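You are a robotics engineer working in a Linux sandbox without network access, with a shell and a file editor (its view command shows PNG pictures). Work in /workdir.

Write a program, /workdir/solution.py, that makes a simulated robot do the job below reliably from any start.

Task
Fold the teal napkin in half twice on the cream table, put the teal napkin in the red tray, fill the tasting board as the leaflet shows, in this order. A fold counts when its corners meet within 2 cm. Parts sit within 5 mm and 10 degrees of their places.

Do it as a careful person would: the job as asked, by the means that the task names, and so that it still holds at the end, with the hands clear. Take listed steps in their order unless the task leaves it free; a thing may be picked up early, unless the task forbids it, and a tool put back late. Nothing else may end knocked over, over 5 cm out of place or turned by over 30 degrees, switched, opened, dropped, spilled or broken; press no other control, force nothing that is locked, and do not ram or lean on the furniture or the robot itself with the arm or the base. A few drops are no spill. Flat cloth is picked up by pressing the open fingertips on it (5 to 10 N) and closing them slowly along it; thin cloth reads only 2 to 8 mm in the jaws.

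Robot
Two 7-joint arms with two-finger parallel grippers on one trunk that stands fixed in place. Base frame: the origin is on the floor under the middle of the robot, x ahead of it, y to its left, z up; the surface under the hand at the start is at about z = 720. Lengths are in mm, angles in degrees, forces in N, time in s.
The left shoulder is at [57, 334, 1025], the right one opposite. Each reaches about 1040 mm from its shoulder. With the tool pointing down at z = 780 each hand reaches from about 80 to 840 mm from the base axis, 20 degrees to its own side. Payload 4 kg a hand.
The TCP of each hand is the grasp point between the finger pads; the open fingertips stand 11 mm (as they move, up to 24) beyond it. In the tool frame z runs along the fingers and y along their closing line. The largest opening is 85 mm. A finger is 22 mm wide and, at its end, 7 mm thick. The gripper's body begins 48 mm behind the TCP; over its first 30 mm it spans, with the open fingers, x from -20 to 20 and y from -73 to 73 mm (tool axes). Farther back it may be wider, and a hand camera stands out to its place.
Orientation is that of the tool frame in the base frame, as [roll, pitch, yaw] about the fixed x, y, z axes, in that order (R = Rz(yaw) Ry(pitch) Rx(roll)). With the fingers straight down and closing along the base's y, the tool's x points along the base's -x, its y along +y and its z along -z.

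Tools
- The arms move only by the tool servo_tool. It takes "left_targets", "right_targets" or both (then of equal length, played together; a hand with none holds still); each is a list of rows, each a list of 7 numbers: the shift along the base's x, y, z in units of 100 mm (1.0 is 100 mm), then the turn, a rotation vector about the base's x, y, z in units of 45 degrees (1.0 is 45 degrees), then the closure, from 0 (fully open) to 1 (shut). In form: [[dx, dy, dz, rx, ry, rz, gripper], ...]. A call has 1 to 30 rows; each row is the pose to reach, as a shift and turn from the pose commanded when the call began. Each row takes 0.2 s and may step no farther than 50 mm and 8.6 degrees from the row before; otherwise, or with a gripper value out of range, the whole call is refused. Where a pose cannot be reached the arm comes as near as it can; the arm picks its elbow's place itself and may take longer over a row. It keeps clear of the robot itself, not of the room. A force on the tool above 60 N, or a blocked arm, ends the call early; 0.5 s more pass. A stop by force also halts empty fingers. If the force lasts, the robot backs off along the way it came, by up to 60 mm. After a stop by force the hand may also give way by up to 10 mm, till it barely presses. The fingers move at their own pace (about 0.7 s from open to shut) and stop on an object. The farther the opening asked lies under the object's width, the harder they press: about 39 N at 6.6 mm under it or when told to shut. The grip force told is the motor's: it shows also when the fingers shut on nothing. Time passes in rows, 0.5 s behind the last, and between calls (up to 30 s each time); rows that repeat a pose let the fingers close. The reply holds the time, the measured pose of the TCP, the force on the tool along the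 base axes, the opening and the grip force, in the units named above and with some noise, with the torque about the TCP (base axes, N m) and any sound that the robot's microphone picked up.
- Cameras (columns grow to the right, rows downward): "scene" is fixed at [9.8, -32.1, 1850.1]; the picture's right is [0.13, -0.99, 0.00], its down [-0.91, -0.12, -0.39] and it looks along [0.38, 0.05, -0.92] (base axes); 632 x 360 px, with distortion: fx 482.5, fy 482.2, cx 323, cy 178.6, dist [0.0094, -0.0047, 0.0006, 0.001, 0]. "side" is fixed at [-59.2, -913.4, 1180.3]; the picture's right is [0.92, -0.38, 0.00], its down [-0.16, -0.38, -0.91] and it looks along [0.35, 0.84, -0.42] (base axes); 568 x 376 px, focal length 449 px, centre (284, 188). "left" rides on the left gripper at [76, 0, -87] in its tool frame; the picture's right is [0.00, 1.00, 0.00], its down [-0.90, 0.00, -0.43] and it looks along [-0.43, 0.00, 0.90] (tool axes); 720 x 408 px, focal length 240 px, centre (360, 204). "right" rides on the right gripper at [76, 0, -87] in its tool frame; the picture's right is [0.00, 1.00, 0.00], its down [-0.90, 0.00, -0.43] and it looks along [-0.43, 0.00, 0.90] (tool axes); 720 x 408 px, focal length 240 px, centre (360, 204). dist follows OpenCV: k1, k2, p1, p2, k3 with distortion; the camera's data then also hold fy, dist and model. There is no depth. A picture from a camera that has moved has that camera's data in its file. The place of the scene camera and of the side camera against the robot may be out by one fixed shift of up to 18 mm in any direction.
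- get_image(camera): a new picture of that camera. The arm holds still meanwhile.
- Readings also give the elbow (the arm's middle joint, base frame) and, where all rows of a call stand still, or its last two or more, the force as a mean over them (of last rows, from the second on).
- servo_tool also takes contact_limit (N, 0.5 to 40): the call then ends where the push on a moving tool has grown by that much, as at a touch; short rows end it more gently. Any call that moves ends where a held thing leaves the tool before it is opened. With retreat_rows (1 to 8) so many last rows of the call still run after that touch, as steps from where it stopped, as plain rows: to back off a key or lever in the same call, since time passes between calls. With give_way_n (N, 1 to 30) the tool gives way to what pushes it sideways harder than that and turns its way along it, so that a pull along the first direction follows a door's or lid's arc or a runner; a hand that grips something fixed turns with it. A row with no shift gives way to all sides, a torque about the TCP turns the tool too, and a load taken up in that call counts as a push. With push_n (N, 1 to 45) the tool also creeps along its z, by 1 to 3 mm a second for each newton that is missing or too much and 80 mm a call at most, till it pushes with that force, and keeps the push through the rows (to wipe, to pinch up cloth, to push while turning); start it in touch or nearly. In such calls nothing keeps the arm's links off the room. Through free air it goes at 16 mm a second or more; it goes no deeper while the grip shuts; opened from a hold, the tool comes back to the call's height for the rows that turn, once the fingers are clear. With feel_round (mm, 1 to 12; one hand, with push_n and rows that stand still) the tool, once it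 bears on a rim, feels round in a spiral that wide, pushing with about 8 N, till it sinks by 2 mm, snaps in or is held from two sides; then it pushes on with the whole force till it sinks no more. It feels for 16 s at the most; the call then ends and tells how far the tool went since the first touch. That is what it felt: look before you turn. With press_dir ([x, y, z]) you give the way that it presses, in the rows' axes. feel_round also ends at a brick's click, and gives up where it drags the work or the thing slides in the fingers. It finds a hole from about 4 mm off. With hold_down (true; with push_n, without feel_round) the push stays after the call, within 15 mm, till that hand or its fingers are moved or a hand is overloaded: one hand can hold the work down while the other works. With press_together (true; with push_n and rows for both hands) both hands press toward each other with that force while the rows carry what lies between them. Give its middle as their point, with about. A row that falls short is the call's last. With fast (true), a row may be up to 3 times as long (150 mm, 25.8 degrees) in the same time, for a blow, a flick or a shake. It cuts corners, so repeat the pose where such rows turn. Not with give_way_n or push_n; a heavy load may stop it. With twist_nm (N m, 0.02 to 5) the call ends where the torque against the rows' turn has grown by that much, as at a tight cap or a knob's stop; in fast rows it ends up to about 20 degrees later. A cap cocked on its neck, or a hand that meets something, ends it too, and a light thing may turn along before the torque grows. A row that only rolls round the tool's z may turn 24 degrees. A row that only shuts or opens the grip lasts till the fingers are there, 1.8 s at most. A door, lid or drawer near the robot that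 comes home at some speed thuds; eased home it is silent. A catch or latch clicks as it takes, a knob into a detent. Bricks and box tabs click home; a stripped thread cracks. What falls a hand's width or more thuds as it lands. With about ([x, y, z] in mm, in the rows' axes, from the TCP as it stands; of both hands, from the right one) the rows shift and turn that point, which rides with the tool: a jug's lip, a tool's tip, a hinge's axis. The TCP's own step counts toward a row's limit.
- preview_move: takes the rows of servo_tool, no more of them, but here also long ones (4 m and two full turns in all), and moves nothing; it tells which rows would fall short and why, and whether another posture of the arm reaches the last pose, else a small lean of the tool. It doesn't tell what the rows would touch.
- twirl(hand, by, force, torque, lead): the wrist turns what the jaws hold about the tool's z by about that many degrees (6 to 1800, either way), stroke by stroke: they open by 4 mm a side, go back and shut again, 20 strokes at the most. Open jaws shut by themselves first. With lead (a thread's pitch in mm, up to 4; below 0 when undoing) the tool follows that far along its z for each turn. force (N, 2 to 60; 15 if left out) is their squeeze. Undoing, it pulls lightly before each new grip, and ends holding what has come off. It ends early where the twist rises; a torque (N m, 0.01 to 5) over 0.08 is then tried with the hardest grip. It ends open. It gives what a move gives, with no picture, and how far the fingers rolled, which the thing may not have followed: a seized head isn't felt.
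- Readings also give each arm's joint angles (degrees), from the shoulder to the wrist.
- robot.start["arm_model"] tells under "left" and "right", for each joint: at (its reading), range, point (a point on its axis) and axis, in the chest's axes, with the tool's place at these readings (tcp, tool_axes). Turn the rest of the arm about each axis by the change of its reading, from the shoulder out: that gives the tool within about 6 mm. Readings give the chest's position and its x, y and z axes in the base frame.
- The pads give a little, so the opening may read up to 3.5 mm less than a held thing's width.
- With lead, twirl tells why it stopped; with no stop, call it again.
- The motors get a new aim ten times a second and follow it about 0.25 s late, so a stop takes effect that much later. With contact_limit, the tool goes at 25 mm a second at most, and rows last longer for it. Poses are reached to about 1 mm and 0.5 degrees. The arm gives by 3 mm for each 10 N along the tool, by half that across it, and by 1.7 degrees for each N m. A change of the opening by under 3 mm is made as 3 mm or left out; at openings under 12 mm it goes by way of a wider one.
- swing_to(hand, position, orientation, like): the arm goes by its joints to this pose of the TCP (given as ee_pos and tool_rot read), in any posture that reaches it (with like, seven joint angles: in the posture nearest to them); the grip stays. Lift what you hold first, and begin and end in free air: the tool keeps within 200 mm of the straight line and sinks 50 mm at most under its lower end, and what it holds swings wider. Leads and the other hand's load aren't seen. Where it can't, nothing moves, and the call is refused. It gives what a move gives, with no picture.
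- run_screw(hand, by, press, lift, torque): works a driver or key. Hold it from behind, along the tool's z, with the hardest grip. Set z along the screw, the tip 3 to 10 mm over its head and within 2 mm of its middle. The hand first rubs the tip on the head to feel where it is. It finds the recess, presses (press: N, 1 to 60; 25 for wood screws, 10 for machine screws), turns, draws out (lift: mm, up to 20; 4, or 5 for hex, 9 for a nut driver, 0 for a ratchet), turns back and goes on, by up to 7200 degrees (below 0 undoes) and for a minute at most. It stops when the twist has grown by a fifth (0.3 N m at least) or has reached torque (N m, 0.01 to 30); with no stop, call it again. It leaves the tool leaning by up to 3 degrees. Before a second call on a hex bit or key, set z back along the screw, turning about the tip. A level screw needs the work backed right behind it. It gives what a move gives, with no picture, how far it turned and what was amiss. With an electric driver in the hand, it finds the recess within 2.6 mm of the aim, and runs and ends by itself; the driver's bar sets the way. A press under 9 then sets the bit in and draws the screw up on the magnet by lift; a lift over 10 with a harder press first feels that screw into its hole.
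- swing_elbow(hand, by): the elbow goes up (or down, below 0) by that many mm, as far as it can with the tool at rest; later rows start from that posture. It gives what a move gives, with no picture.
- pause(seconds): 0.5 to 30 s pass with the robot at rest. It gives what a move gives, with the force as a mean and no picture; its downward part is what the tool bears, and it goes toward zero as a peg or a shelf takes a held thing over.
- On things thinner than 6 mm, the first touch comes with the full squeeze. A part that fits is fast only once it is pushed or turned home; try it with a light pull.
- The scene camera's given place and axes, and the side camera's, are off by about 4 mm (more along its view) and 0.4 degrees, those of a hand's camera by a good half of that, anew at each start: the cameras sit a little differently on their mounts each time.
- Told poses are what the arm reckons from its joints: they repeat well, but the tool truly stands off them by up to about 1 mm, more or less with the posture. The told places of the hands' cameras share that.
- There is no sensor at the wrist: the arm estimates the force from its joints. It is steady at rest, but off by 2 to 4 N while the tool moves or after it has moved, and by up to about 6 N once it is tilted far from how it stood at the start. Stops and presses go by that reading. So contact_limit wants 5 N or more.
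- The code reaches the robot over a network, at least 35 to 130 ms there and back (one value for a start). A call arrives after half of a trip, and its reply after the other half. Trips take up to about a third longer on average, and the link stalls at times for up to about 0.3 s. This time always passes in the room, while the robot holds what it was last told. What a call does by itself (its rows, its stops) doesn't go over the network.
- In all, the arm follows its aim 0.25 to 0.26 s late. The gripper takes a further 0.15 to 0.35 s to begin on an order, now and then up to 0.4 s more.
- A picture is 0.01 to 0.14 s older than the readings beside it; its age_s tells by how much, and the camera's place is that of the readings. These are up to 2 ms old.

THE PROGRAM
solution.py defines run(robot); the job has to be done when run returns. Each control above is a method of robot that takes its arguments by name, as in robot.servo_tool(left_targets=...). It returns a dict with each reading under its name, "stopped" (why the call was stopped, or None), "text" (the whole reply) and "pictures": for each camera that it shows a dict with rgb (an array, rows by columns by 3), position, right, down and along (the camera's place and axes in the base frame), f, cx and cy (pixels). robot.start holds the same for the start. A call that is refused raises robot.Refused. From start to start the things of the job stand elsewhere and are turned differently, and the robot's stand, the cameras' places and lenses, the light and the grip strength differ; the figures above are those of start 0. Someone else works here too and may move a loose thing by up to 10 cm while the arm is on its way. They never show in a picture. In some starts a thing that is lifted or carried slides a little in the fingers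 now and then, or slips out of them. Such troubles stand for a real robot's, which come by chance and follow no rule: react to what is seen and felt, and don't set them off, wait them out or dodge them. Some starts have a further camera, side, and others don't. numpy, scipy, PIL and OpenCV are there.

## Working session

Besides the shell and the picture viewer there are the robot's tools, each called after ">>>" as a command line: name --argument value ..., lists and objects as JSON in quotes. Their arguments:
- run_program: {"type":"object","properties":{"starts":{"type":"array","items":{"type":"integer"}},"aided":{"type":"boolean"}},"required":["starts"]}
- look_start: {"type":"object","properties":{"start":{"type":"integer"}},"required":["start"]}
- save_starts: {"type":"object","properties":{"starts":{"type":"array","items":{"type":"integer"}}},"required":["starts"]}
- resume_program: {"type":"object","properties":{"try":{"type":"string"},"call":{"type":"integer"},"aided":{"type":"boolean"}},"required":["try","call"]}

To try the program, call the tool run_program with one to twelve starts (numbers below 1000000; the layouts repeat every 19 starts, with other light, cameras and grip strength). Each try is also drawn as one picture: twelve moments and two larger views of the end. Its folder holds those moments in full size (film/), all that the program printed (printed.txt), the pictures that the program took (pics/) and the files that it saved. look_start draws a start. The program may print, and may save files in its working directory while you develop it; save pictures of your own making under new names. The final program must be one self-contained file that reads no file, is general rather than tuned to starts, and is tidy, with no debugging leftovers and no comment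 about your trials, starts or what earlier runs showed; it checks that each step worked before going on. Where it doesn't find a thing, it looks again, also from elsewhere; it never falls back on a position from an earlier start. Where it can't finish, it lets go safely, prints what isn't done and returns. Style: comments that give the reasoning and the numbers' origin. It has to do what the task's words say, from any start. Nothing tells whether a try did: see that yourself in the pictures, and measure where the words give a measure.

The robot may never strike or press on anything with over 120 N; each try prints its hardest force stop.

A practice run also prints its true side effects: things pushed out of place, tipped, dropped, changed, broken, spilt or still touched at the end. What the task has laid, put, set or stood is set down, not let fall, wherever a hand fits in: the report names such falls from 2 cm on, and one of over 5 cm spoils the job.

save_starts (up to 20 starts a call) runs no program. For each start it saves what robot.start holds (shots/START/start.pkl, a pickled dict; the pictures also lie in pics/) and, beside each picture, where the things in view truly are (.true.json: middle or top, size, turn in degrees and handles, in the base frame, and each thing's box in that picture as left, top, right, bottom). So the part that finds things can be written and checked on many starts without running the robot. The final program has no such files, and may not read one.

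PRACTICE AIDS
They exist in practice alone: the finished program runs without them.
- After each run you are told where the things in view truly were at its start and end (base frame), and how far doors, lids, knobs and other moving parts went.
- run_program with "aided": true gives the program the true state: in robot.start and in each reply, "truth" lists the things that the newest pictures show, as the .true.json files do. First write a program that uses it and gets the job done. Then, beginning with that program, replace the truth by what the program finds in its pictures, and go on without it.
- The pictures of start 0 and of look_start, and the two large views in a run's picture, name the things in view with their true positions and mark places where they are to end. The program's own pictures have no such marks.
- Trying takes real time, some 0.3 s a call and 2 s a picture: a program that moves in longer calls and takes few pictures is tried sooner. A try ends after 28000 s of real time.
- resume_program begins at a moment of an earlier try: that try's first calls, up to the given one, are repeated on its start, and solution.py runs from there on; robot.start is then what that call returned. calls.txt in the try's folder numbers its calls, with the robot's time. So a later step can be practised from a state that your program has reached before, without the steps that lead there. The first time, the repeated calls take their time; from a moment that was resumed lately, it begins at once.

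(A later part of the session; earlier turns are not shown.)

```bash
cd /workdir; cat src/e_cloth.py src/d_outline.py
```

```text
class Cloth:
    """Looks at the napkin, pinches it, and trails it over the table."""

    def __init__(self, job, centre):
        self.job, self.arms, self.room = job, job.arms, job.room
        self.centre = centre   # where the napkin was last seen or laid
        self.body = {}         # for each grip: the bearing in which the cloth leaves it, less the hand's yaw
        self.grip = {}         # for each grip on a corner: its depth and opening

    def outline(self, hand, z=TABLE + 1):
        return Outline(self.arms.picture(hand), self.room, z)

    def look(self, height=480.0, yaw=-90.0, z=TABLE + 1):
        """The whole outline, from the right hand's camera."""
        self.job.park("left")
        for attempt in range(4):
            outline = Outline(self.job.view("right", self.centre, height + 50 * attempt, yaw), self.room, z)
            if outline.area:
                moved, self.centre = norm(outline.centre - self.centre), outline.centre
                if outline.whole and (moved < 60 or attempt):
                    break
        if not outline.area:
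            raise GiveUp("the napkin is not to be seen")
        dbg.cloth('look', outline)  #D
        return outline

    def pinch_pose(self, hand, xy, ridge, opening=PINCH_OPENING, turn=0.0):
        """The hand's pose for a ridge at xy along the bearing `ridge`, with room to turn by `turn` afterwards.

        It leans, about the closing line, only where it could not reach or would come too near to something.
        """
        options = []
        for half in (0, 180):
            yaw = self.arms.allowed_yaw(hand, xy, ridge + half)
            strain = max(abs(yaw + t - self.arms.middle_yaw(hand, xy)) for t in (0, turn))
            for lean in range(-36, 37, 3):
                pose = Pose(at(xy, TABLE + 11 * np.sin(np.radians(abs(lean)))), yaw, lean * heading(yaw), opening)
                pose.p -= tip_reach(opening) * pose.axes[:, 2]
                if self.arms.reaches(hand, pose) and self.job.gap(hand, pose) > 2:
                    cost = max(strain - 120, 0) + 3 * max(12 - self.job.gap(hand, pose), 0) + abs(lean)
                    options.append((cost + 0.03 * abs(yaw - self.arms.yaw[hand]), pose))
        if not options:
            raise Setback("no hand can get at the napkin there")
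        return min(options, key=lambda option: option[0])[1]

    def touch(self, hand, pose):
        """Sets the fingertips down on the cloth; gives the pose in which they bear on it."""
        self.job.go({hand: pose.shifted(9 * UP)}, step=30)
        self.arms.move({hand: pose.shifted(-8 * UP)}, step=4, contact_limit=5)
        return self.arms.pose(hand)

    def press(self, rows, force=PINCH_FORCE, **options):
        self.arms.play(rows, push_n=force, press_dir=[0, 0, -1], **options)

    def tighten(self, hands, layers, force=PINCH_FORCE):
        """Jaws that have stopped on a wad stay weak; it unrolls when they ease off and shut again."""
        arms = self.arms
        for ease in (6, 10, 14):
            loose = [hand for hand in hands if arms.width(hand) > 2 * LAYER * layers + 1.2 or arms.squeeze(hand) < 12]
            if loose:
                dbg.log('    wad', dbg.ws())  #D
                self.press({hand: [arms.pose(hand).but(opening=o) for o in (arms.width(hand) + ease, 0)] for hand in loose}, force)
                dbg.log('    again', dbg.ws())  #D

    def pinch(self, hand, pose, body, layers=2, force=PINCH_FORCE):
        """Presses the open fingertips on the cloth and shuts them slowly along it; tells whether they hold a ridge."""
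        now = self.touch(hand, pose)
        self.press({hand: [now.but(opening=pose.opening * part) for part in (1, 0.85, 0.7, 0.5, 0.3, 0.15, 0, 0)]}, force)
        self.tighten([hand], layers, force)
        self.job.go({hand: self.arms.pose(hand).shifted(6 * UP)}, step=3)
        self.body[hand] = body - pose.yaw
        dbg.log('  pinch', hand, now.p, round(now.yaw), now.lean.round(), 'op', pose.opening, 'w', self.arms.width(hand), self.arms.squeeze(hand))  #D
        if 1.3 < self.arms.width(hand) < 12:   # two layers read 1.5 to 2 mm; less is only a fringe, much more is not cloth
            return True
        self.job.go({hand: [self.arms.pose(hand).but(opening=pose.opening), pose.shifted(40 * UP)]}, step=15)
        return False

    def pinch_at(self, hand, pose, body):
        """Pinches at a place on a hem, a little deeper in and wider each time that it fails."""
        for attempt in range(3):
            if self.pinch(hand, pose.shifted(at(3 * attempt * heading(body), 0)).but(opening=pose.opening + 5 * attempt), body):
                return
        raise Setback("the fingers shut on no cloth")

    def pinch_layers(self, grips, layers, pinned=False):
        """Pinches flat layers with one hand or with both at once, which raises one straight ridge between them.

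        With `pinned` the fingertips stand on the cloth already. A ridge that lacks a layer is ironed out and taken
        anew with more room between the fingers, a crumpled one with less.
        """
        arms, todo = self.arms, dict(grips)
        for attempt in range(3):
            if attempt or not pinned:
                self.job.go({hand: [pose.shifted(9 * UP), pose.shifted(3 * UP)] for hand, pose in todo.items()}, step=30)
            self.press({hand: [arms.pose(hand).but(opening=pose.opening * min(part, 1)) for part in np.linspace(4 / 3, 0, 13)]
                        for hand, pose in todo.items()})
            dbg.log('  pinched', dbg.ws())  #D
            self.tighten(todo, layers)
            excess = {hand: arms.width(hand) - 2 * LAYER * layers for hand in todo}
            todo = {hand: pose for hand, pose in todo.items() if excess[hand] < -0.55 or (excess[hand] > 3.2 and attempt < 2)}
            if not todo:
                return
            self.press({hand: [arms.pose(hand).but(opening=o) for o in np.linspace(12, pose.opening - 2, 5)] for hand, pose in todo.items()})
            self.job.go({hand: arms.pose(hand).shifted(14 * UP) for hand in todo})
            todo = {hand: pose.but(opening=pose.opening - 7 * np.sign(excess[hand])) for hand, pose in todo.items()}
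        raise Setback("the fingers do not get all layers of the napkin")

    def take_corner(self, hand, corner, grip=FREE_CORNER, turn=0.0, single=False):
        """Finds a corner again from close by and pinches a ridge along its bisector, which leaves no crease in a hem.

        With `single` it wants the upper layer alone: the less room between the fingers, the fewer layers rise.
        """
        depth, opening = grip
        for attempt in range(3):
            pose = self.pinch_pose(hand, corner.p + depth * corner.inward, bearing(corner.inward), opening, turn)
            self.job.travel(hand, pose.shifted(100 * UP))
            corner = (self.outline(hand).corner_like(corner, 70)
                      or Outline(self.job.view(hand, corner.p, 270, pose.yaw), self.room).corner_like(corner, 115))
            if corner is None:
                raise Setback("the napkin's corner is no longer where it was")
            body, self.grip[hand] = bearing(corner.inward), (depth, opening)
            pose = self.pinch_pose(hand, corner.p + depth * corner.inward, body, opening, turn)
            if norm((pose.p - self.arms.pose(hand).p)[:2]) > 35 or abs(pose.yaw - self.arms.yaw[hand]) > 40:
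                self.job.travel(hand, pose.shifted(70 * UP))
            if not self.pinch(hand, pose, body):
                depth, opening = depth + 12, opening + 10
            elif single and attempt < 2 and self.arms.width(hand) > 2 * LAYER + 0.85:
                self.iron(hand, pose, opening + 4)
                depth, opening = max(depth - 8, 16), opening - 8
            else:
                return
        raise Setback("the fingers shut on no cloth")

    def iron(self, hand, pose, opening=PINCH_OPENING + 14):
        """A pinch in reverse: opening under pressure, the fingertips draw a ridge or a crease flat."""
        now = self.touch(hand, pose.but(opening=0.0))
        self.press({hand: [now.but(opening=opening * part) for part in (0, 0.2, 0.4, 0.6, 0.8, 1, 1, 1)]})
        now = self.arms.pose(hand)
        self.job.go({hand: [now.shifted(10 * UP), now.shifted(50 * UP)]}, step=14)

    def uncurl(self, hand, corner):
        """Strokes a curled tip outwards and presses it flat; it is met near its end, or the whole cloth would slide."""
        pose = self.pinch_pose(hand, corner.p + 7 * corner.inward, bearing(corner.inward) + 90, 0.0)
        self.job.travel(hand, pose.shifted(at(30 * corner.inward, 40)))
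        self.job.go({hand: [pose.shifted(at(30 * corner.inward, 10)), pose.shifted(at(9 * corner.inward, 8))]}, step=12)
        self.arms.move({hand: [pose.shifted(2 * UP), pose.shifted(-8 * UP)]}, step=4, contact_limit=5)
        self.job.go({hand: pose.shifted(40 * UP)}, step=20)

    def holds(self, hand):
        """Empty jaws shut to nothing."""
        return self.arms.opening[hand] < 1 and self.arms.width(hand) > 0.45

    def tips(self, hand):
        pose = self.arms.pose(hand)
        return pose.p + TIP * pose.axes[:, 2]

    def carry(self, ways, **options):
        stopped = self.arms.move(ways, **options)
        if stopped or not all(self.holds(hand) for hand in ways):
            raise Setback(stopped or "the napkin slipped from the fingers")

    def held_at(self, hand, point, body):
        """The pose with the fingertips at `point` and the cloth leaving them along the bearing `body`."""
        middle = self.arms.middle_yaw(hand, point)
        yaw = np.clip(self.arms.allowed_yaw(hand, point, body - self.body[hand]), middle - 155, middle + 155)
        return self.job.fingertips_at(hand, point, yaw, 0.0)

    def over_table(self, longest, shortest, low):
        """A course for `trail` that lays cloth of a length between the two given down on the table.

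        The lower end first brushes the table over a shallow ramp, which turns it backwards; then the hands sink a
        little less than they advance, which keeps the cloth taut.
        """
        run = 15 + 1.1 * (shortest - 46 - low)
        return [(run + 2 * (longest - shortest + 48), longest + 8), (run, shortest - 40), (15, low + 6), (0, low)]

    def over_edge(self, length, x, low):
        """A course for `trail` that dips the cloth beyond the table's near edge and draws it over that edge up to x.

        The table is too slippery to turn back a tip that touches down pointing forwards, but the edge always does.
        """
        edge = self.room.near_edge
        dip = x - max(edge - 40, (edge + STAND[0]) / 2)
        return [(dip, length + STAND[1] - TABLE + 20), (dip, length - 75), (x - edge - 45, 85), (15, low + 12), (0, low)]

    def trail(self, ends, way, course):
        """Lifts the napkin until it hangs free, then lays it down behind hands that go along `way`.

        `ends` holds each hand's last pose; `course` lists how far back from there, and how high, the fingertips are.
        """
        arms, hands = self.arms, list(ends)
        last = {hand: pose.p + TIP * pose.axes[:, 2] for hand, pose in ends.items()}

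        def pose(hand, point, like):
            return self.job.in_reach(hand, like.but(p=point - TIP * like.axes[:, 2]))

        def on_course(hand, back, height):
            return pose(hand, at(last[hand][:2] - back * way, max(TABLE + height, last[hand][2])), ends[hand].but(lean=upright[hand]))

        # Up over the cloth's own middle, so that it sweeps nothing; then across, two hands swinging round each other.
        upright = {hand: end.lean * (abs(unit(end.lean) @ way) < 0.5) for hand, end in ends.items()}
        now = {hand: self.tips(hand) for hand in hands}
        first = {hand: last[hand][:2] - course[0][0] * way for hand in hands}
        here, there = (np.mean([points[hand][:2] for hand in hands], axis=0) for points in (now, first))
        over, top = (here + self.centre) / 2, TABLE + course[0][1] + 20
        ways = {}
        for hand in hands:
            start, arm, final = arms.pose(hand), now[hand][:2] - here, first[hand] - there
            ways[hand] = [start.shifted(25 * UP), pose(hand, at(over + arm, max(top, now[hand][2] + 25)), start)]
            for t in (1 / 3, 2 / 3, 1):
                side = heading(bearing(arm) + t * wrap(bearing(final) - bearing(arm))) * (norm(arm) + t * (norm(final) - norm(arm)))
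                like = start.towards(ends[hand].but(lean=upright[hand]), t)
                ways[hand].append(pose(hand, at(over + t * (there - over) + side, top), like))
        self.carry({hand: poses[:1] for hand, poses in ways.items()}, step=10)
        self.carry({hand: poses[1:] for hand, poses in ways.items()}, step=30, rest=4)
        dbg.truth('hang', 'scene')  #D
        # Reach may ask for another lean halfway along a leg than at its ends.
        points = [np.array(a) + t * (np.array(b) - a) for a, b in zip(course, course[1:]) for t in (0, 0.5)]
        self.carry({hand: [on_course(hand, *point) for point in points] + [ends[hand]] for hand in hands}, step=22)
        self.centre = np.mean([point[:2] for point in last.values()], axis=0) - way * course[0][1] / 2

    def let_go(self, wipes):
        """Opens the fingers and wipes each pair away by its vector, which lays the ridge over instead of hooking it."""
        now = {hand: self.arms.pose(hand).but(opening=40.0) for hand in wipes}
        self.arms.move(now, rest=2)
        self.arms.move({hand: [pose.shifted(at(wipes[hand], 0)), pose.shifted(at(1.2 * wipes[hand], 70))]
                        for hand, pose in now.items()}, step=14)

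    def floor(self, xy):
        """The lowest height at which opening fingertips stay clear of what stands at xy."""
        return max([TABLE + 6] + [TABLE + box.height + 8 for box in self.room.solids() + [self.room.things["tray"]]
                                  if box.distance(np.array(xy[:2])) < 40])

    def put_down(self, over):
        """Lets go of whatever the hands still hold. If it hangs, they first lay it down by the place `over`.

        So they do if it lies across the tray's rim, on which it would catch and drag the tray along when it is taken up.
        """
        holding = [hand for hand in HANDS if self.holds(hand)]
        for hand in set(HANDS) - set(holding):
            if self.arms.opening[hand] < 30:
                self.let_go({hand: np.zeros(2)})
            self.job.park(hand)
        if holding:
            now = {hand: self.tips(hand) for hand in holding}
            if any(point[2] > TABLE + 50 or self.room.things["tray"].distance(point[:2]) < 15 for point in now.values()):
                shift, ways = over - np.mean(list(now.values()), axis=0)[:2], {}
                for hand, point in now.items():
                    end, top, yaw = point[:2] + shift, max(point[2] + 30, TABLE + 130), self.arms.pose(hand).yaw
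                    ways[hand] = [self.job.fingertips_at(hand, p, yaw, 0.0)
                                  for p in (at(point, top), at(end, top), at(end, self.floor(end) + 25))]
                self.arms.move(ways, step=25)
                self.centre = (self.centre + over) / 2
            self.let_go({hand: np.zeros(2) for hand in holding})


# ------------------------------------------------------------------ napkin

SIDE = 310.0          # the napkin's edge
STAND = (150.0, 740.0)   # x and z of the front edge of the robot's own stand
PINCH_FORCE = 8.0     # within the 5 to 10 N that pick cloth up
PINCH_OPENING = 46.0  # flat cloth needs this much room between the fingers to buckle into a ridge
HEM_DEPTH = 15.0      # pinch this far in from a hem: half a finger's width and 4 mm
FREE_CORNER = (33.0, PINCH_OPENING)   # depth along the bisector and opening at which both fingertips stand on cloth
HEAP_CORNER = (18.0, 34.0)            # the same for a corner of the heap, where other layers begin close behind it
LAYER = 0.7           # what each thickness of cloth adds to the reading of the shut jaws


class Corner:
    """A convex corner of an outline: its legs' directions and straight lengths, and by how much its tip is missing."""

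    def __init__(self, p, legs, lengths, blunt=0.0):
        self.p, self.legs, self.lengths, self.blunt = p, legs, lengths, blunt
        self.inward = unit(legs[0] + legs[1])
        self.angle = float(np.degrees(np.arccos(np.clip(legs[0] @ legs[1], -1, 1))))

    def misses(self, xy):
        """By how many degrees the better leg misses a place."""
        way = unit(xy[:2] - self.p)
        return float(np.degrees(np.arccos(np.clip(max(leg @ way for leg in self.legs), -1, 1))))


class Outline:
    """The napkin as seen from above in one picture, taken as lying at height z."""

    def __init__(self, view, room, z=TABLE + 1):
        self.view, self.corners, self.points, self.area, self.whole = view, [], np.zeros((0, 2)), 0.0, False
        seen = view.clear > 0
        if "rack" in room.things:   # the spoons are teal too, and so are their pictures on the leaflet
            seen &= ~view.covered_by(room.things["rack"]) & ~view.covered_by(room.things["leaflet"], slanted=True)
        # Traced at three times the picture's size, the edge is good to a fraction of a pixel.
        teal = np.where(seen, view.teal - 0.15 * (view.logs[..., 1] < np.log(55)), 0)   # black is noisy
        large = cv2.resize(teal.astype(np.float32), None, fx=3, fy=3, interpolation=cv2.INTER_LINEAR)
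        mask = cv2.morphologyEx((large > 0.24).astype(np.uint8), cv2.MORPH_OPEN, np.ones((5, 5)))
        mask = cv2.morphologyEx(mask, cv2.MORPH_CLOSE, np.ones((5, 5)))
        contour = max(cv2.findContours(mask, cv2.RETR_EXTERNAL, cv2.CHAIN_APPROX_NONE)[0], key=cv2.contourArea, default=None)
        if contour is None or cv2.contourArea(contour) < 9 * 250:
            return
        pixels = (contour[:, 0] - 1) / 3
        places = ndimage.gaussian_filter1d(view.on_plane(pixels, z), 1.5, axis=0, mode="wrap")
        # At a spacing of 1 mm an index is a length.
        run = np.concatenate([[0], np.cumsum(np.linalg.norm(np.diff(places, axis=0), axis=1))])
        along = np.arange(0, min(run[-1], 4000))
        self.points = np.stack([np.interp(along, run, places[:, k]) for k in (0, 1)], 1)
        inside = ndimage.binary_erosion(seen, iterations=3)[tuple(np.round(pixels[:, ::-1]).astype(int).T)]
        self.real = np.interp(along, run, inside) > 0.99   # False where the view ends rather than the napkin
        moments = cv2.moments(self.points.astype(np.float32))
        self.area, self.whole = moments["m00"], bool(self.real.all())
        self.centre = np.array([moments["m10"], moments["m01"]]) / self.area
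        self.corners = self._find_corners(20, 4)
        # Where a tip is curled up, the corner shows only in the longer straight hems that lead to it.
        for corner in self._find_corners(50, 18):
            near = [c for c in self.corners if norm(c.p - corner.p) < 30]
            if corner.angle < 108 and min(corner.lengths) > 65 and all(c.angle > 105 for c in near):
                self.corners = [c for c in self.corners if c not in near] + [corner]

    def _find_corners(self, leg, skip):
        """The corners between legs of at least that length, which are taken to begin `skip` mm from the tip."""
        points, count, corners = self.points, len(self.points), []
        back, ahead = np.roll(points, leg, 0) - points, np.roll(points, -leg, 0) - points
        winding = np.sign(np.sum(points[:, 0] * np.roll(points[:, 1], -1) - points[:, 1] * np.roll(points[:, 0], -1)))
        cross = winding * (ahead[:, 0] * back[:, 1] - ahead[:, 1] * back[:, 0])
        angle = np.degrees(np.arctan2(cross, np.sum(ahead * back, 1))) % 360
        lowest = ndimage.minimum_filter1d(angle + 1e-6 * np.arange(count), leg + 1, mode="wrap")
        for i in np.flatnonzero((angle < 140) & (angle + 1e-6 * np.arange(count) <= lowest)):
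            if not self.real[np.arange(i - leg, i + leg) % count].all():
                continue
            lines, lengths = [], []
            for way in (1, -1):
                run = points[(i + way * np.arange(min(330, count // 2))) % count]
                length = leg
                while length + 5 < len(run) and self.line(run[skip:length + 5])[2] < 1.8 + length / 70:
                    length += 5
                lines.append(self.line(run[skip:min(length, skip + 41)]))
                lengths.append(norm(run[min(length, len(run) - 1)] - run[0]))
            (p, u, _), (q, v, _) = lines
            crossing = p + u * ((q - p) @ perp(v)) / (u @ perp(v)) if abs(u @ perp(v)) > 0.2 else points[i]
            place = crossing if norm(crossing - points[i]) < skip + 4 else points[i]
            corners.append(Corner(place, (u, v), lengths, float(np.linalg.norm(points - place, axis=1).min())))
        return corners

    @staticmethod
    def line(run):
        """Middle, direction and largest deviation of the line through a run of points."""
        middle = run.mean(0)
        way = np.linalg.svd(run - middle, full_matrices=False)[2][0]
        way = way * np.sign(way @ (run[-1] - run[0]))
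        return middle, way, float(np.abs((run - middle) @ perp(way)).max())

    def corner_near(self, xy, within):
        near = [c for c in self.corners if norm(c.p - xy) < within]
        return min(near, key=lambda c: norm(c.p - xy) + 0.2 * abs(c.angle - 90), default=None)

    def corner_like(self, corner, within):
        """The corner that another view showed, even if the cloth has been drawn or turned a little since."""
        near = [c for c in self.corners if norm(c.p - corner.p) < (within if c.inward @ corner.inward > 0.75 else 25)]
        return min(near, key=lambda c: norm(c.p - corner.p) + 0.5 * abs(c.angle - corner.angle) - 0.3 * min(*c.lengths, 50), default=None)

    def rectangle(self):
        """The smallest rectangle round the outline."""
        centre, size, yaw = cv2.minAreaRect(self.points.astype(np.float32))
        return Box(centre, yaw, size, 0)

    def square(self, yaw):
        """If the napkin lies flat, its corners: near right, far right, far left, near left as seen along `yaw`."""
        box = self.rectangle()
        box = Box(box.centre, yaw + wrap(box.yaw - yaw, 90), (SIDE, SIDE), 0)
        corners = [self.corner_near(p, 32) for p in box.corners()]
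        if None in corners or not self.whole or self.area < 0.87 * SIDE ** 2:
            return None
        sides = [norm(a.p - b.p) for a, b in zip(corners, corners[1:] + corners[:1])]
        return corners if min(sides) > SIDE - 30 and max(c.angle for c in corners) < 108 else None

    def edge_towards(self, inside, way):
        """Where the ray from a place inside the outline leaves it."""
        offsets = self.points - inside
        on_ray = offsets[(np.abs(offsets @ perp(way)) < 6) & (offsets @ way > 0)]
        return inside + way * np.median(on_ray @ way)
```

```bash
cd /workdir; cat src/g_parts.py src/h_run.py
```

```text
# ----------------------------------------------------------- tasting board

class Parts:
    """Moves the tasters and pegs with the left hand."""

    TASTER_GRIP = 43.0   # TCP above a taster's foot: the pads then hold its rim and stay clear of the board
    WELL_DEPTH = 14.0

    def __init__(self, job, scout):
        self.job, self.arms, self.room, self.scout = job, job.arms, job.room, scout
        self.taken = None   # the pose in which the held part was taken
        self.foot = None    # its lower end, in the tool's axes
        self.seated = {}    # what is in the board, with its place in the board's axes

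    # ---- handling

    def foot_place(self):
        pose = self.arms.pose("left")
        return pose.p + pose.axes @ self.foot

    def with_foot_at(self, point, turn):
        pose = self.taken.turned(turn)
        return pose.but(p=point - pose.axes @ self.foot)

    def roomiest(self, poses, without):
        """Of some poses, the nearest one that has room enough."""
        def merit(pose):
            turn = abs(pose.yaw - self.arms.yaw["left"])
            return min(self.room.hand_gap(pose, without), 12) - 0.02 * turn - 0.1 * norm(pose.lean) - norm(self.arms.overreach("left", pose))
        return max(poses, key=merit)

    def yaws(self, place):
        return self.arms.middle_yaw("left", place) + np.arange(-140, 141, 10)

    def holds(self):
        """Empty jaws either reach their opening without force, or are shut."""
        if self.arms.squeeze("left") < 1.2 or self.arms.width("left") < 1.5:
            self.job.loads.pop("left", None)
        return "left" in self.job.loads

    def carry(self, goal, without=()):
        self.job.travel("left", goal, without)
        if not self.holds():
            raise Setback("the part slipped from the fingers")

    def grasp(self, pose, foot, width, opening, radius):
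        """Goes down round a part, shuts the jaws to `opening`, and lifts the part clear of its hole."""
        self.job.go({"left": pose.shifted(32 * UP)}, step=30)
        self.job.go({"left": pose}, step=5, contact_limit=10)
        self.job.go({"left": pose.but(opening=opening)}, rest=3)
        self.taken = self.arms.pose("left")
        self.foot = self.taken.axes.T @ (foot - self.taken.p) * [1, 0, 1]   # the jaws have centred it
        dbg.part('gripped', self)  #D
        if self.arms.width("left") < width + 3:
            self.job.loads["left"] = (norm(self.foot), radius)
        if not self.holds():
            raise Setback("the fingers missed the part")
        self.job.go({"left": self.taken.shifted(28 * UP)}, step=10)

    def release(self, opening):
        """Lets go, rises, and gives the picture from there."""
        now = self.arms.pose("left").but(opening=opening)
        self.job.loads.pop("left", None)
        self.arms.move({"left": now}, rest=3)
        self.arms.move({"left": [now.shifted(15 * UP), now.shifted(55 * UP)]}, step=16)
        dbg.part('released')  #D
        return self.arms.picture("left")

    def lower(self, mouth, turn, depth, force=7):
        """Lowers the part at a place until it bears or is that deep; gives how far below the place its foot has come."""
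        above = self.with_foot_at(mouth + 6 * UP, turn)
        self.job.go({"left": above}, step=16)
        self.job.go({"left": above})   # a second go takes out what the first fell short by
        dbg.part('above', self, mouth)  #D
        self.arms.move({"left": above.shifted(-(depth + 6) * UP)}, step=2.5, contact_limit=force)
        dbg.part('lowered', self, mouth)  #D
        if not self.holds():
            raise Setback("the part slipped from the fingers")
        return mouth[2] - self.foot_place()[2]

    def feel_in(self, mouth):
        """Feels round for the hole that the part has missed; gives the same as `lower`."""
        self.arms.play({"left": [self.arms.pose("left")] * 3}, push_n=8, press_dir=[0, 0, -1], feel_round=4)
        dbg.part('felt', self, mouth); dbg.log(self.arms.reply['text'][:200])  #D
        return mouth[2] - self.foot_place()[2]

    def bare_places(self, without=()):
        """Places on the table round the board, and how far each is from the nearest thing or edge."""
        places = self.room.things["board"].place(lattice(np.arange(-90, 270, 10), np.arange(-200, 210, 10), [0])[:, :2])
        return places, np.minimum(self.room.gap(places, without), -self.room.table.distance(places))

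    # ---- board

    def board_place(self, local, height=BOARD_TOP):
        return at(self.room.things["board"].place(local), TABLE + height)

    def find_board(self):
        """Finds the board anew; what is in it has moved with it."""
        self.scout.search("board")
        board = self.room.things["board"]
        view = self.job.view("left", board.centre, 250 + self.job.loads.get("left", (0,))[0] / 2, 180)
        seen = [(local, place[:2]) for local, place in self.scout.holes(view) if local not in self.seated.values()]
        if seen:
            board.centre = board.centre + np.median([place - board.place(local) for local, place in seen], axis=0)
        for name, local in self.seated.items():
            self.room.things[name].centre = board.place(local)
        dbg.found('board', board, len(seen))  #D

    # ---- tasters

    def taster_top(self, name):
        """Finds the hole in the top of the taster that the hand hovers over."""
        view = self.arms.picture("left")
        box = self.scout.confirm(name, view)
        top = view.hole(at(box.centre, TABLE + TASTER_TOP), PEGS["wafer"].bore, 8)
        if top is None:
            raise Setback(f"the {name} taster's top is not to be seen")
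        return top[:2]

    def take_taster(self, name):
        def grip(xy, yaw):
            return self.job.leaning("left", at(xy, TABLE + self.TASTER_GRIP), 0, yaw, 70.0, level=True)

        if self.holds():
            return
        centre = self.room.things[name].centre
        pose = self.roomiest([grip(centre, yaw) for yaw in self.yaws(centre)], [name])
        self.job.travel("left", pose.shifted(85 * UP))
        centre = self.room.things[name].centre = self.taster_top(name)
        dbg.aim(name + ' taster', centre)  #D
        self.grasp(grip(centre, pose.yaw), at(centre, TABLE), 49.5, 45.0, 28)

    def over(self, name, foot, height):
        """Carries the held taster to above a place, turned so that the jaws have room to open; gives that turn."""
        poses = [self.with_foot_at(foot, yaw - self.taken.yaw).but(opening=62.0) for yaw in self.yaws(foot)]
        turn = self.roomiest(poses, [name]).yaw - self.taken.yaw
        self.carry(self.with_foot_at(foot + height * UP, turn), [name])
        return turn

    def stand(self, name, area=None):
        """Stands the held taster on the nearest free place, well away from an area if one is given."""
        places, free = self.bare_places([name])
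        merit = np.minimum(free, 62) - 0.01 * np.linalg.norm(places - self.foot_place()[:2], axis=1)
        foot = at(places[np.argmax(merit + (np.minimum(area.distance(places) - 130, 0) if area else 0))], TABLE)
        self.lower(foot, self.over(name, foot, 25), 12)
        self.room.things[name].centre = foot[:2]
        self.release(64.0)

    def clear_away(self, area):
        """Moves the tasters that are near an area of the table to free places on the left."""
        def set_aside(name):
            self.take_taster(name)
            self.stand(name, area)

        for name in sorted(FLAVOURS, key=lambda name: -self.room.things[name].centre[1]):
            if area.distance(self.room.things[name].centre) < 78:
                self.job.park("right")
                self.job.retry(lambda: set_aside(name), lambda: self.recover(name))

    def seat_taster(self, name):
        self.take_taster(name)
        mouth = self.board_place(WELLS[name])
        turn = self.over(name, mouth - 10 * UP, 60)
        # The taster hides its well, but the board's edges show whether that is still in its place.
        board = self.room.things["board"]
        rating = rate([self.arms.picture("left")], model("board"), board.centre[None], board.yaw)[0]
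        dbg.log('  board there %.2f' % rating)  #D
        if rating < 0.2:
            raise Setback("the board was not where it had been")
        depth = self.lower(mouth, turn, self.WELL_DEPTH + 10)
        if depth < 6:
            depth = self.feel_in(mouth)
        if depth < 6:
            self.job.lift("left")
            self.stand(name)
            raise Setback(f"the {name} taster would not go into its well")
        box = self.room.things[name]
        box.centre = mouth[:2]
        top = self.release(62.0).hole(mouth + (TASTER_TOP - self.WELL_DEPTH) * UP, PEGS["wafer"].bore)
        dbg.log('  top', None if top is None else (top - mouth).round(1))  #D
        if top is None:
            raise Setback(f"the {name} taster does not sit in its well")
        box.height, self.seated[name] = box.height + BOARD_TOP - self.WELL_DEPTH, WELLS[name]

    # ---- pegs

    def take_peg(self, kind):
        """Takes the peg of that kind that is nearest to the hand's camera, with the jaws on its flat faces."""
        if self.holds():
            return
        peg, slot = PEGS[kind], min((y for y, other in self.room.slots.items() if other == kind), default=None)
        if slot is None:
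            raise GiveUp(f"no {kind} is left in the rack")

        def grip():
            rack = self.room.things["rack"]
            foot = at(rack.place((0, slot)), TABLE + RACK_FLOOR)
            return self.job.leaning("left", foot + (peg.length - 4) * UP, 0, rack.yaw + 90, 28.0, level=True), foot

        self.job.travel("left", self.job.in_reach("left", grip()[0].shifted(110 * UP)))
        self.scout.confirm("rack", self.arms.picture("left"))
        dbg.aim(kind, grip()[1])  #D
        self.grasp(*grip(), peg.thickness, peg.squeeze_to, 15)
        del self.room.slots[slot]

    def find_foot(self, kind, mouth, turn):
        """Holds the peg over bare table near a place, and measures where its end is, at the height taken for it."""
        places, free = self.bare_places()
        background = places[np.argmax(np.minimum(free, 45) - 0.02 * np.linalg.norm(places - mouth[:2] - [100, 0], axis=1))]
        pose = self.with_foot_at(at(background, max(mouth[2] + 35, TABLE + 80)), turn)
        foot = pose.p + pose.axes @ self.foot
        sight = foot - pose.p - pose.axes @ HAND_CAMERA
        self.carry(pose.shifted(at(sight[:2] * (foot[2] - TABLE) / sight[2], 0)))
        foot = self.arms.picture("left").peg_end(self.foot_place(), PEGS[kind].end)
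        if foot is None:
            raise Setback(f"the {kind}'s end is not to be seen")
        dbg.part('foot %s w %.1f' % ((foot - self.foot_place())[:2].round(1), dbg.band), self)  #D
        pose = self.arms.pose("left")
        self.foot = pose.axes.T @ (foot - pose.p)

    def insert(self, kind, name, local, height):
        """Takes a peg and sets it into the hole at that place of the board and that height."""
        peg, board, mouth = PEGS[kind], self.room.things["board"], self.board_place(local, height)
        self.take_peg(kind)
        turn = board.yaw + 90 - self.taken.yaw
        for attempt in range(3):
            self.find_foot(kind, mouth, turn)
            self.carry(self.with_foot_at(mouth + 35 * UP, turn))
            found = self.arms.picture("left").hole(mouth, peg.bore)
            dbg.log('  hole', None if found is None else (found - mouth).round(1), round(dbg.contrast, 2))  #D
            if found is None:
                raise Setback(f"the hole for the {kind} is not to be seen")
            # A wafer would break if it were driven home, so it is let go just short of the bottom.
            depth = self.lower(found, turn, peg.depth - 3, 5) if kind == "wafer" else self.lower(found, turn, peg.depth + 10)
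            if depth < 6 and attempt:
                depth = self.feel_in(found)
            if depth >= 6:
                break
            # It has touched beside the hole, which tells its true length below the fingers.
            self.foot = self.foot + self.arms.pose("left").axes.T @ (min(depth, 0) * UP)
        else:
            raise Setback(f"the {kind} would not go into its hole")
        view, foot = self.release(24.0), height - peg.depth
        # A peg may lean in its hole, which moves its upper part by some millimetres.
        leans = found[:2] + lattice(range(-8, 9, 2), range(-8, 9, 4), [0])[:, :2]
        rating = rate([view], [(kind, peg_points(kind, (0, 0), foot))], leans, board.yaw).max()
        dbg.log('  stands %.2f' % rating)  #D
        if rating < 0.3:
            raise Setback(f"the {kind} does not stand in its hole")
        self.room.things[name] = Box(found, board.yaw, (peg.thickness, peg.width), foot + peg.length)
        self.seated[name] = local

    # ---- all

    def recover(self, source):
        """Gets the hand clear, and finds the part's source again if it was lost."""
        holding = self.holds()
        dbg.part('LOST' if not holding else 'recover')  #D
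        self.job.lift("left")
        if not holding:
            self.scout.search(source)

    def put_back(self):
        """Sets a part that could not be placed down where it was taken."""
        if self.holds():
            self.job.lift("left")
            self.carry(self.taken.shifted(45 * UP))
            self.arms.move({"left": self.taken}, step=3, contact_limit=6)
            self.release(self.arms.width("left") + 15)
        elif self.arms.pose("left").p[2] < TABLE + 90:
            self.job.lift("left")

    def fill(self):
        """Goes through the leaflet's steps in their order; gives what was left undone."""
        def into_board(local, kind):
            name = f"{kind} in hole {list(HOLES).index(local) + 1}"
            return name, "rack", partial(self.insert, kind, name, local, BOARD_TOP)

        def wafer(flavour):
            if flavour not in self.seated:
                raise GiveUp("its taster is not in the board")
            self.insert("wafer", "wafer in " + flavour, WELLS[flavour], BOARD_TOP - self.WELL_DEPTH + TASTER_TOP)

        def recover(source):
            self.recover(source)
            self.find_board()

        pegs, undone = [into_board(local, kind) for local, kind in HOLES.items()], []
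        steps = pegs[:1] + [(name + " taster", name, partial(self.seat_taster, name)) for name in FLAVOURS]
        steps += [("wafer in " + name, "rack", partial(wafer, name)) for name in FLAVOURS] + pegs[1:]
        self.job.park("right")
        for name, source, action in steps:
            dbg.log('STEP', name, self.arms.reply['clock']); dbg.limit(dbg.cap2)  #D
            try:
                self.job.retry(action, partial(recover, source), 4)
            except GiveUp as why:
                undone.append(f"{name}: {why}")
                dbg.log('GIVEUP', undone[-1])  #D
                self.put_back()
        return undone


# --------------------------------------------------------------------- job

def run(robot):
    job = Job(Arms(robot), Room())
    scout = Scout(job)
    tray, parts, undone = Tray(job, scout), Parts(job, scout), []

    def attempt(what, action):
        try:
            action()
            dbg.log('DONE', what, job.arms.reply['clock'], dbg.now())  #D
            return True
        except GiveUp as why:
            undone.append(f"{what}: {why}")
            dbg.log('GIVEUP', undone[-1])  #D
            return False

    def make_room():
        napkin.centre = scout.survey().centre
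        napkin.choose_spot()
        tray.clear_away(napkin.work_area(), napkin.centre)

    def set_tasters_aside():
        try:
            parts.clear_away(napkin.spot)
        finally:
            parts.put_back()

    napkin = Napkin(job, tray, None)
    if attempt("the whole job", make_room):
        if dbg.var('napkin', 1):  #D
         attempt("clearing the table", set_tasters_aside)
         if attempt("folding the napkin", napkin.fold_twice):
            attempt("putting the napkin in the tray", lambda: job.retry(napkin.into_tray, lambda: job.lift("right")))
        attempt("putting the tray back", lambda: tray.put_back(napkin.centre))
        if dbg.var('board', 1):  #D
         attempt("filling the board", lambda: undone.extend(parts.fill()))
        for hand in HANDS:
            attempt(f"clearing the {hand} hand", lambda: job.park(hand))
    dbg.truth('END', 'scene')  #D
    print("Not done: " + "; ".join(undone) if undone else "The job is done.")
```

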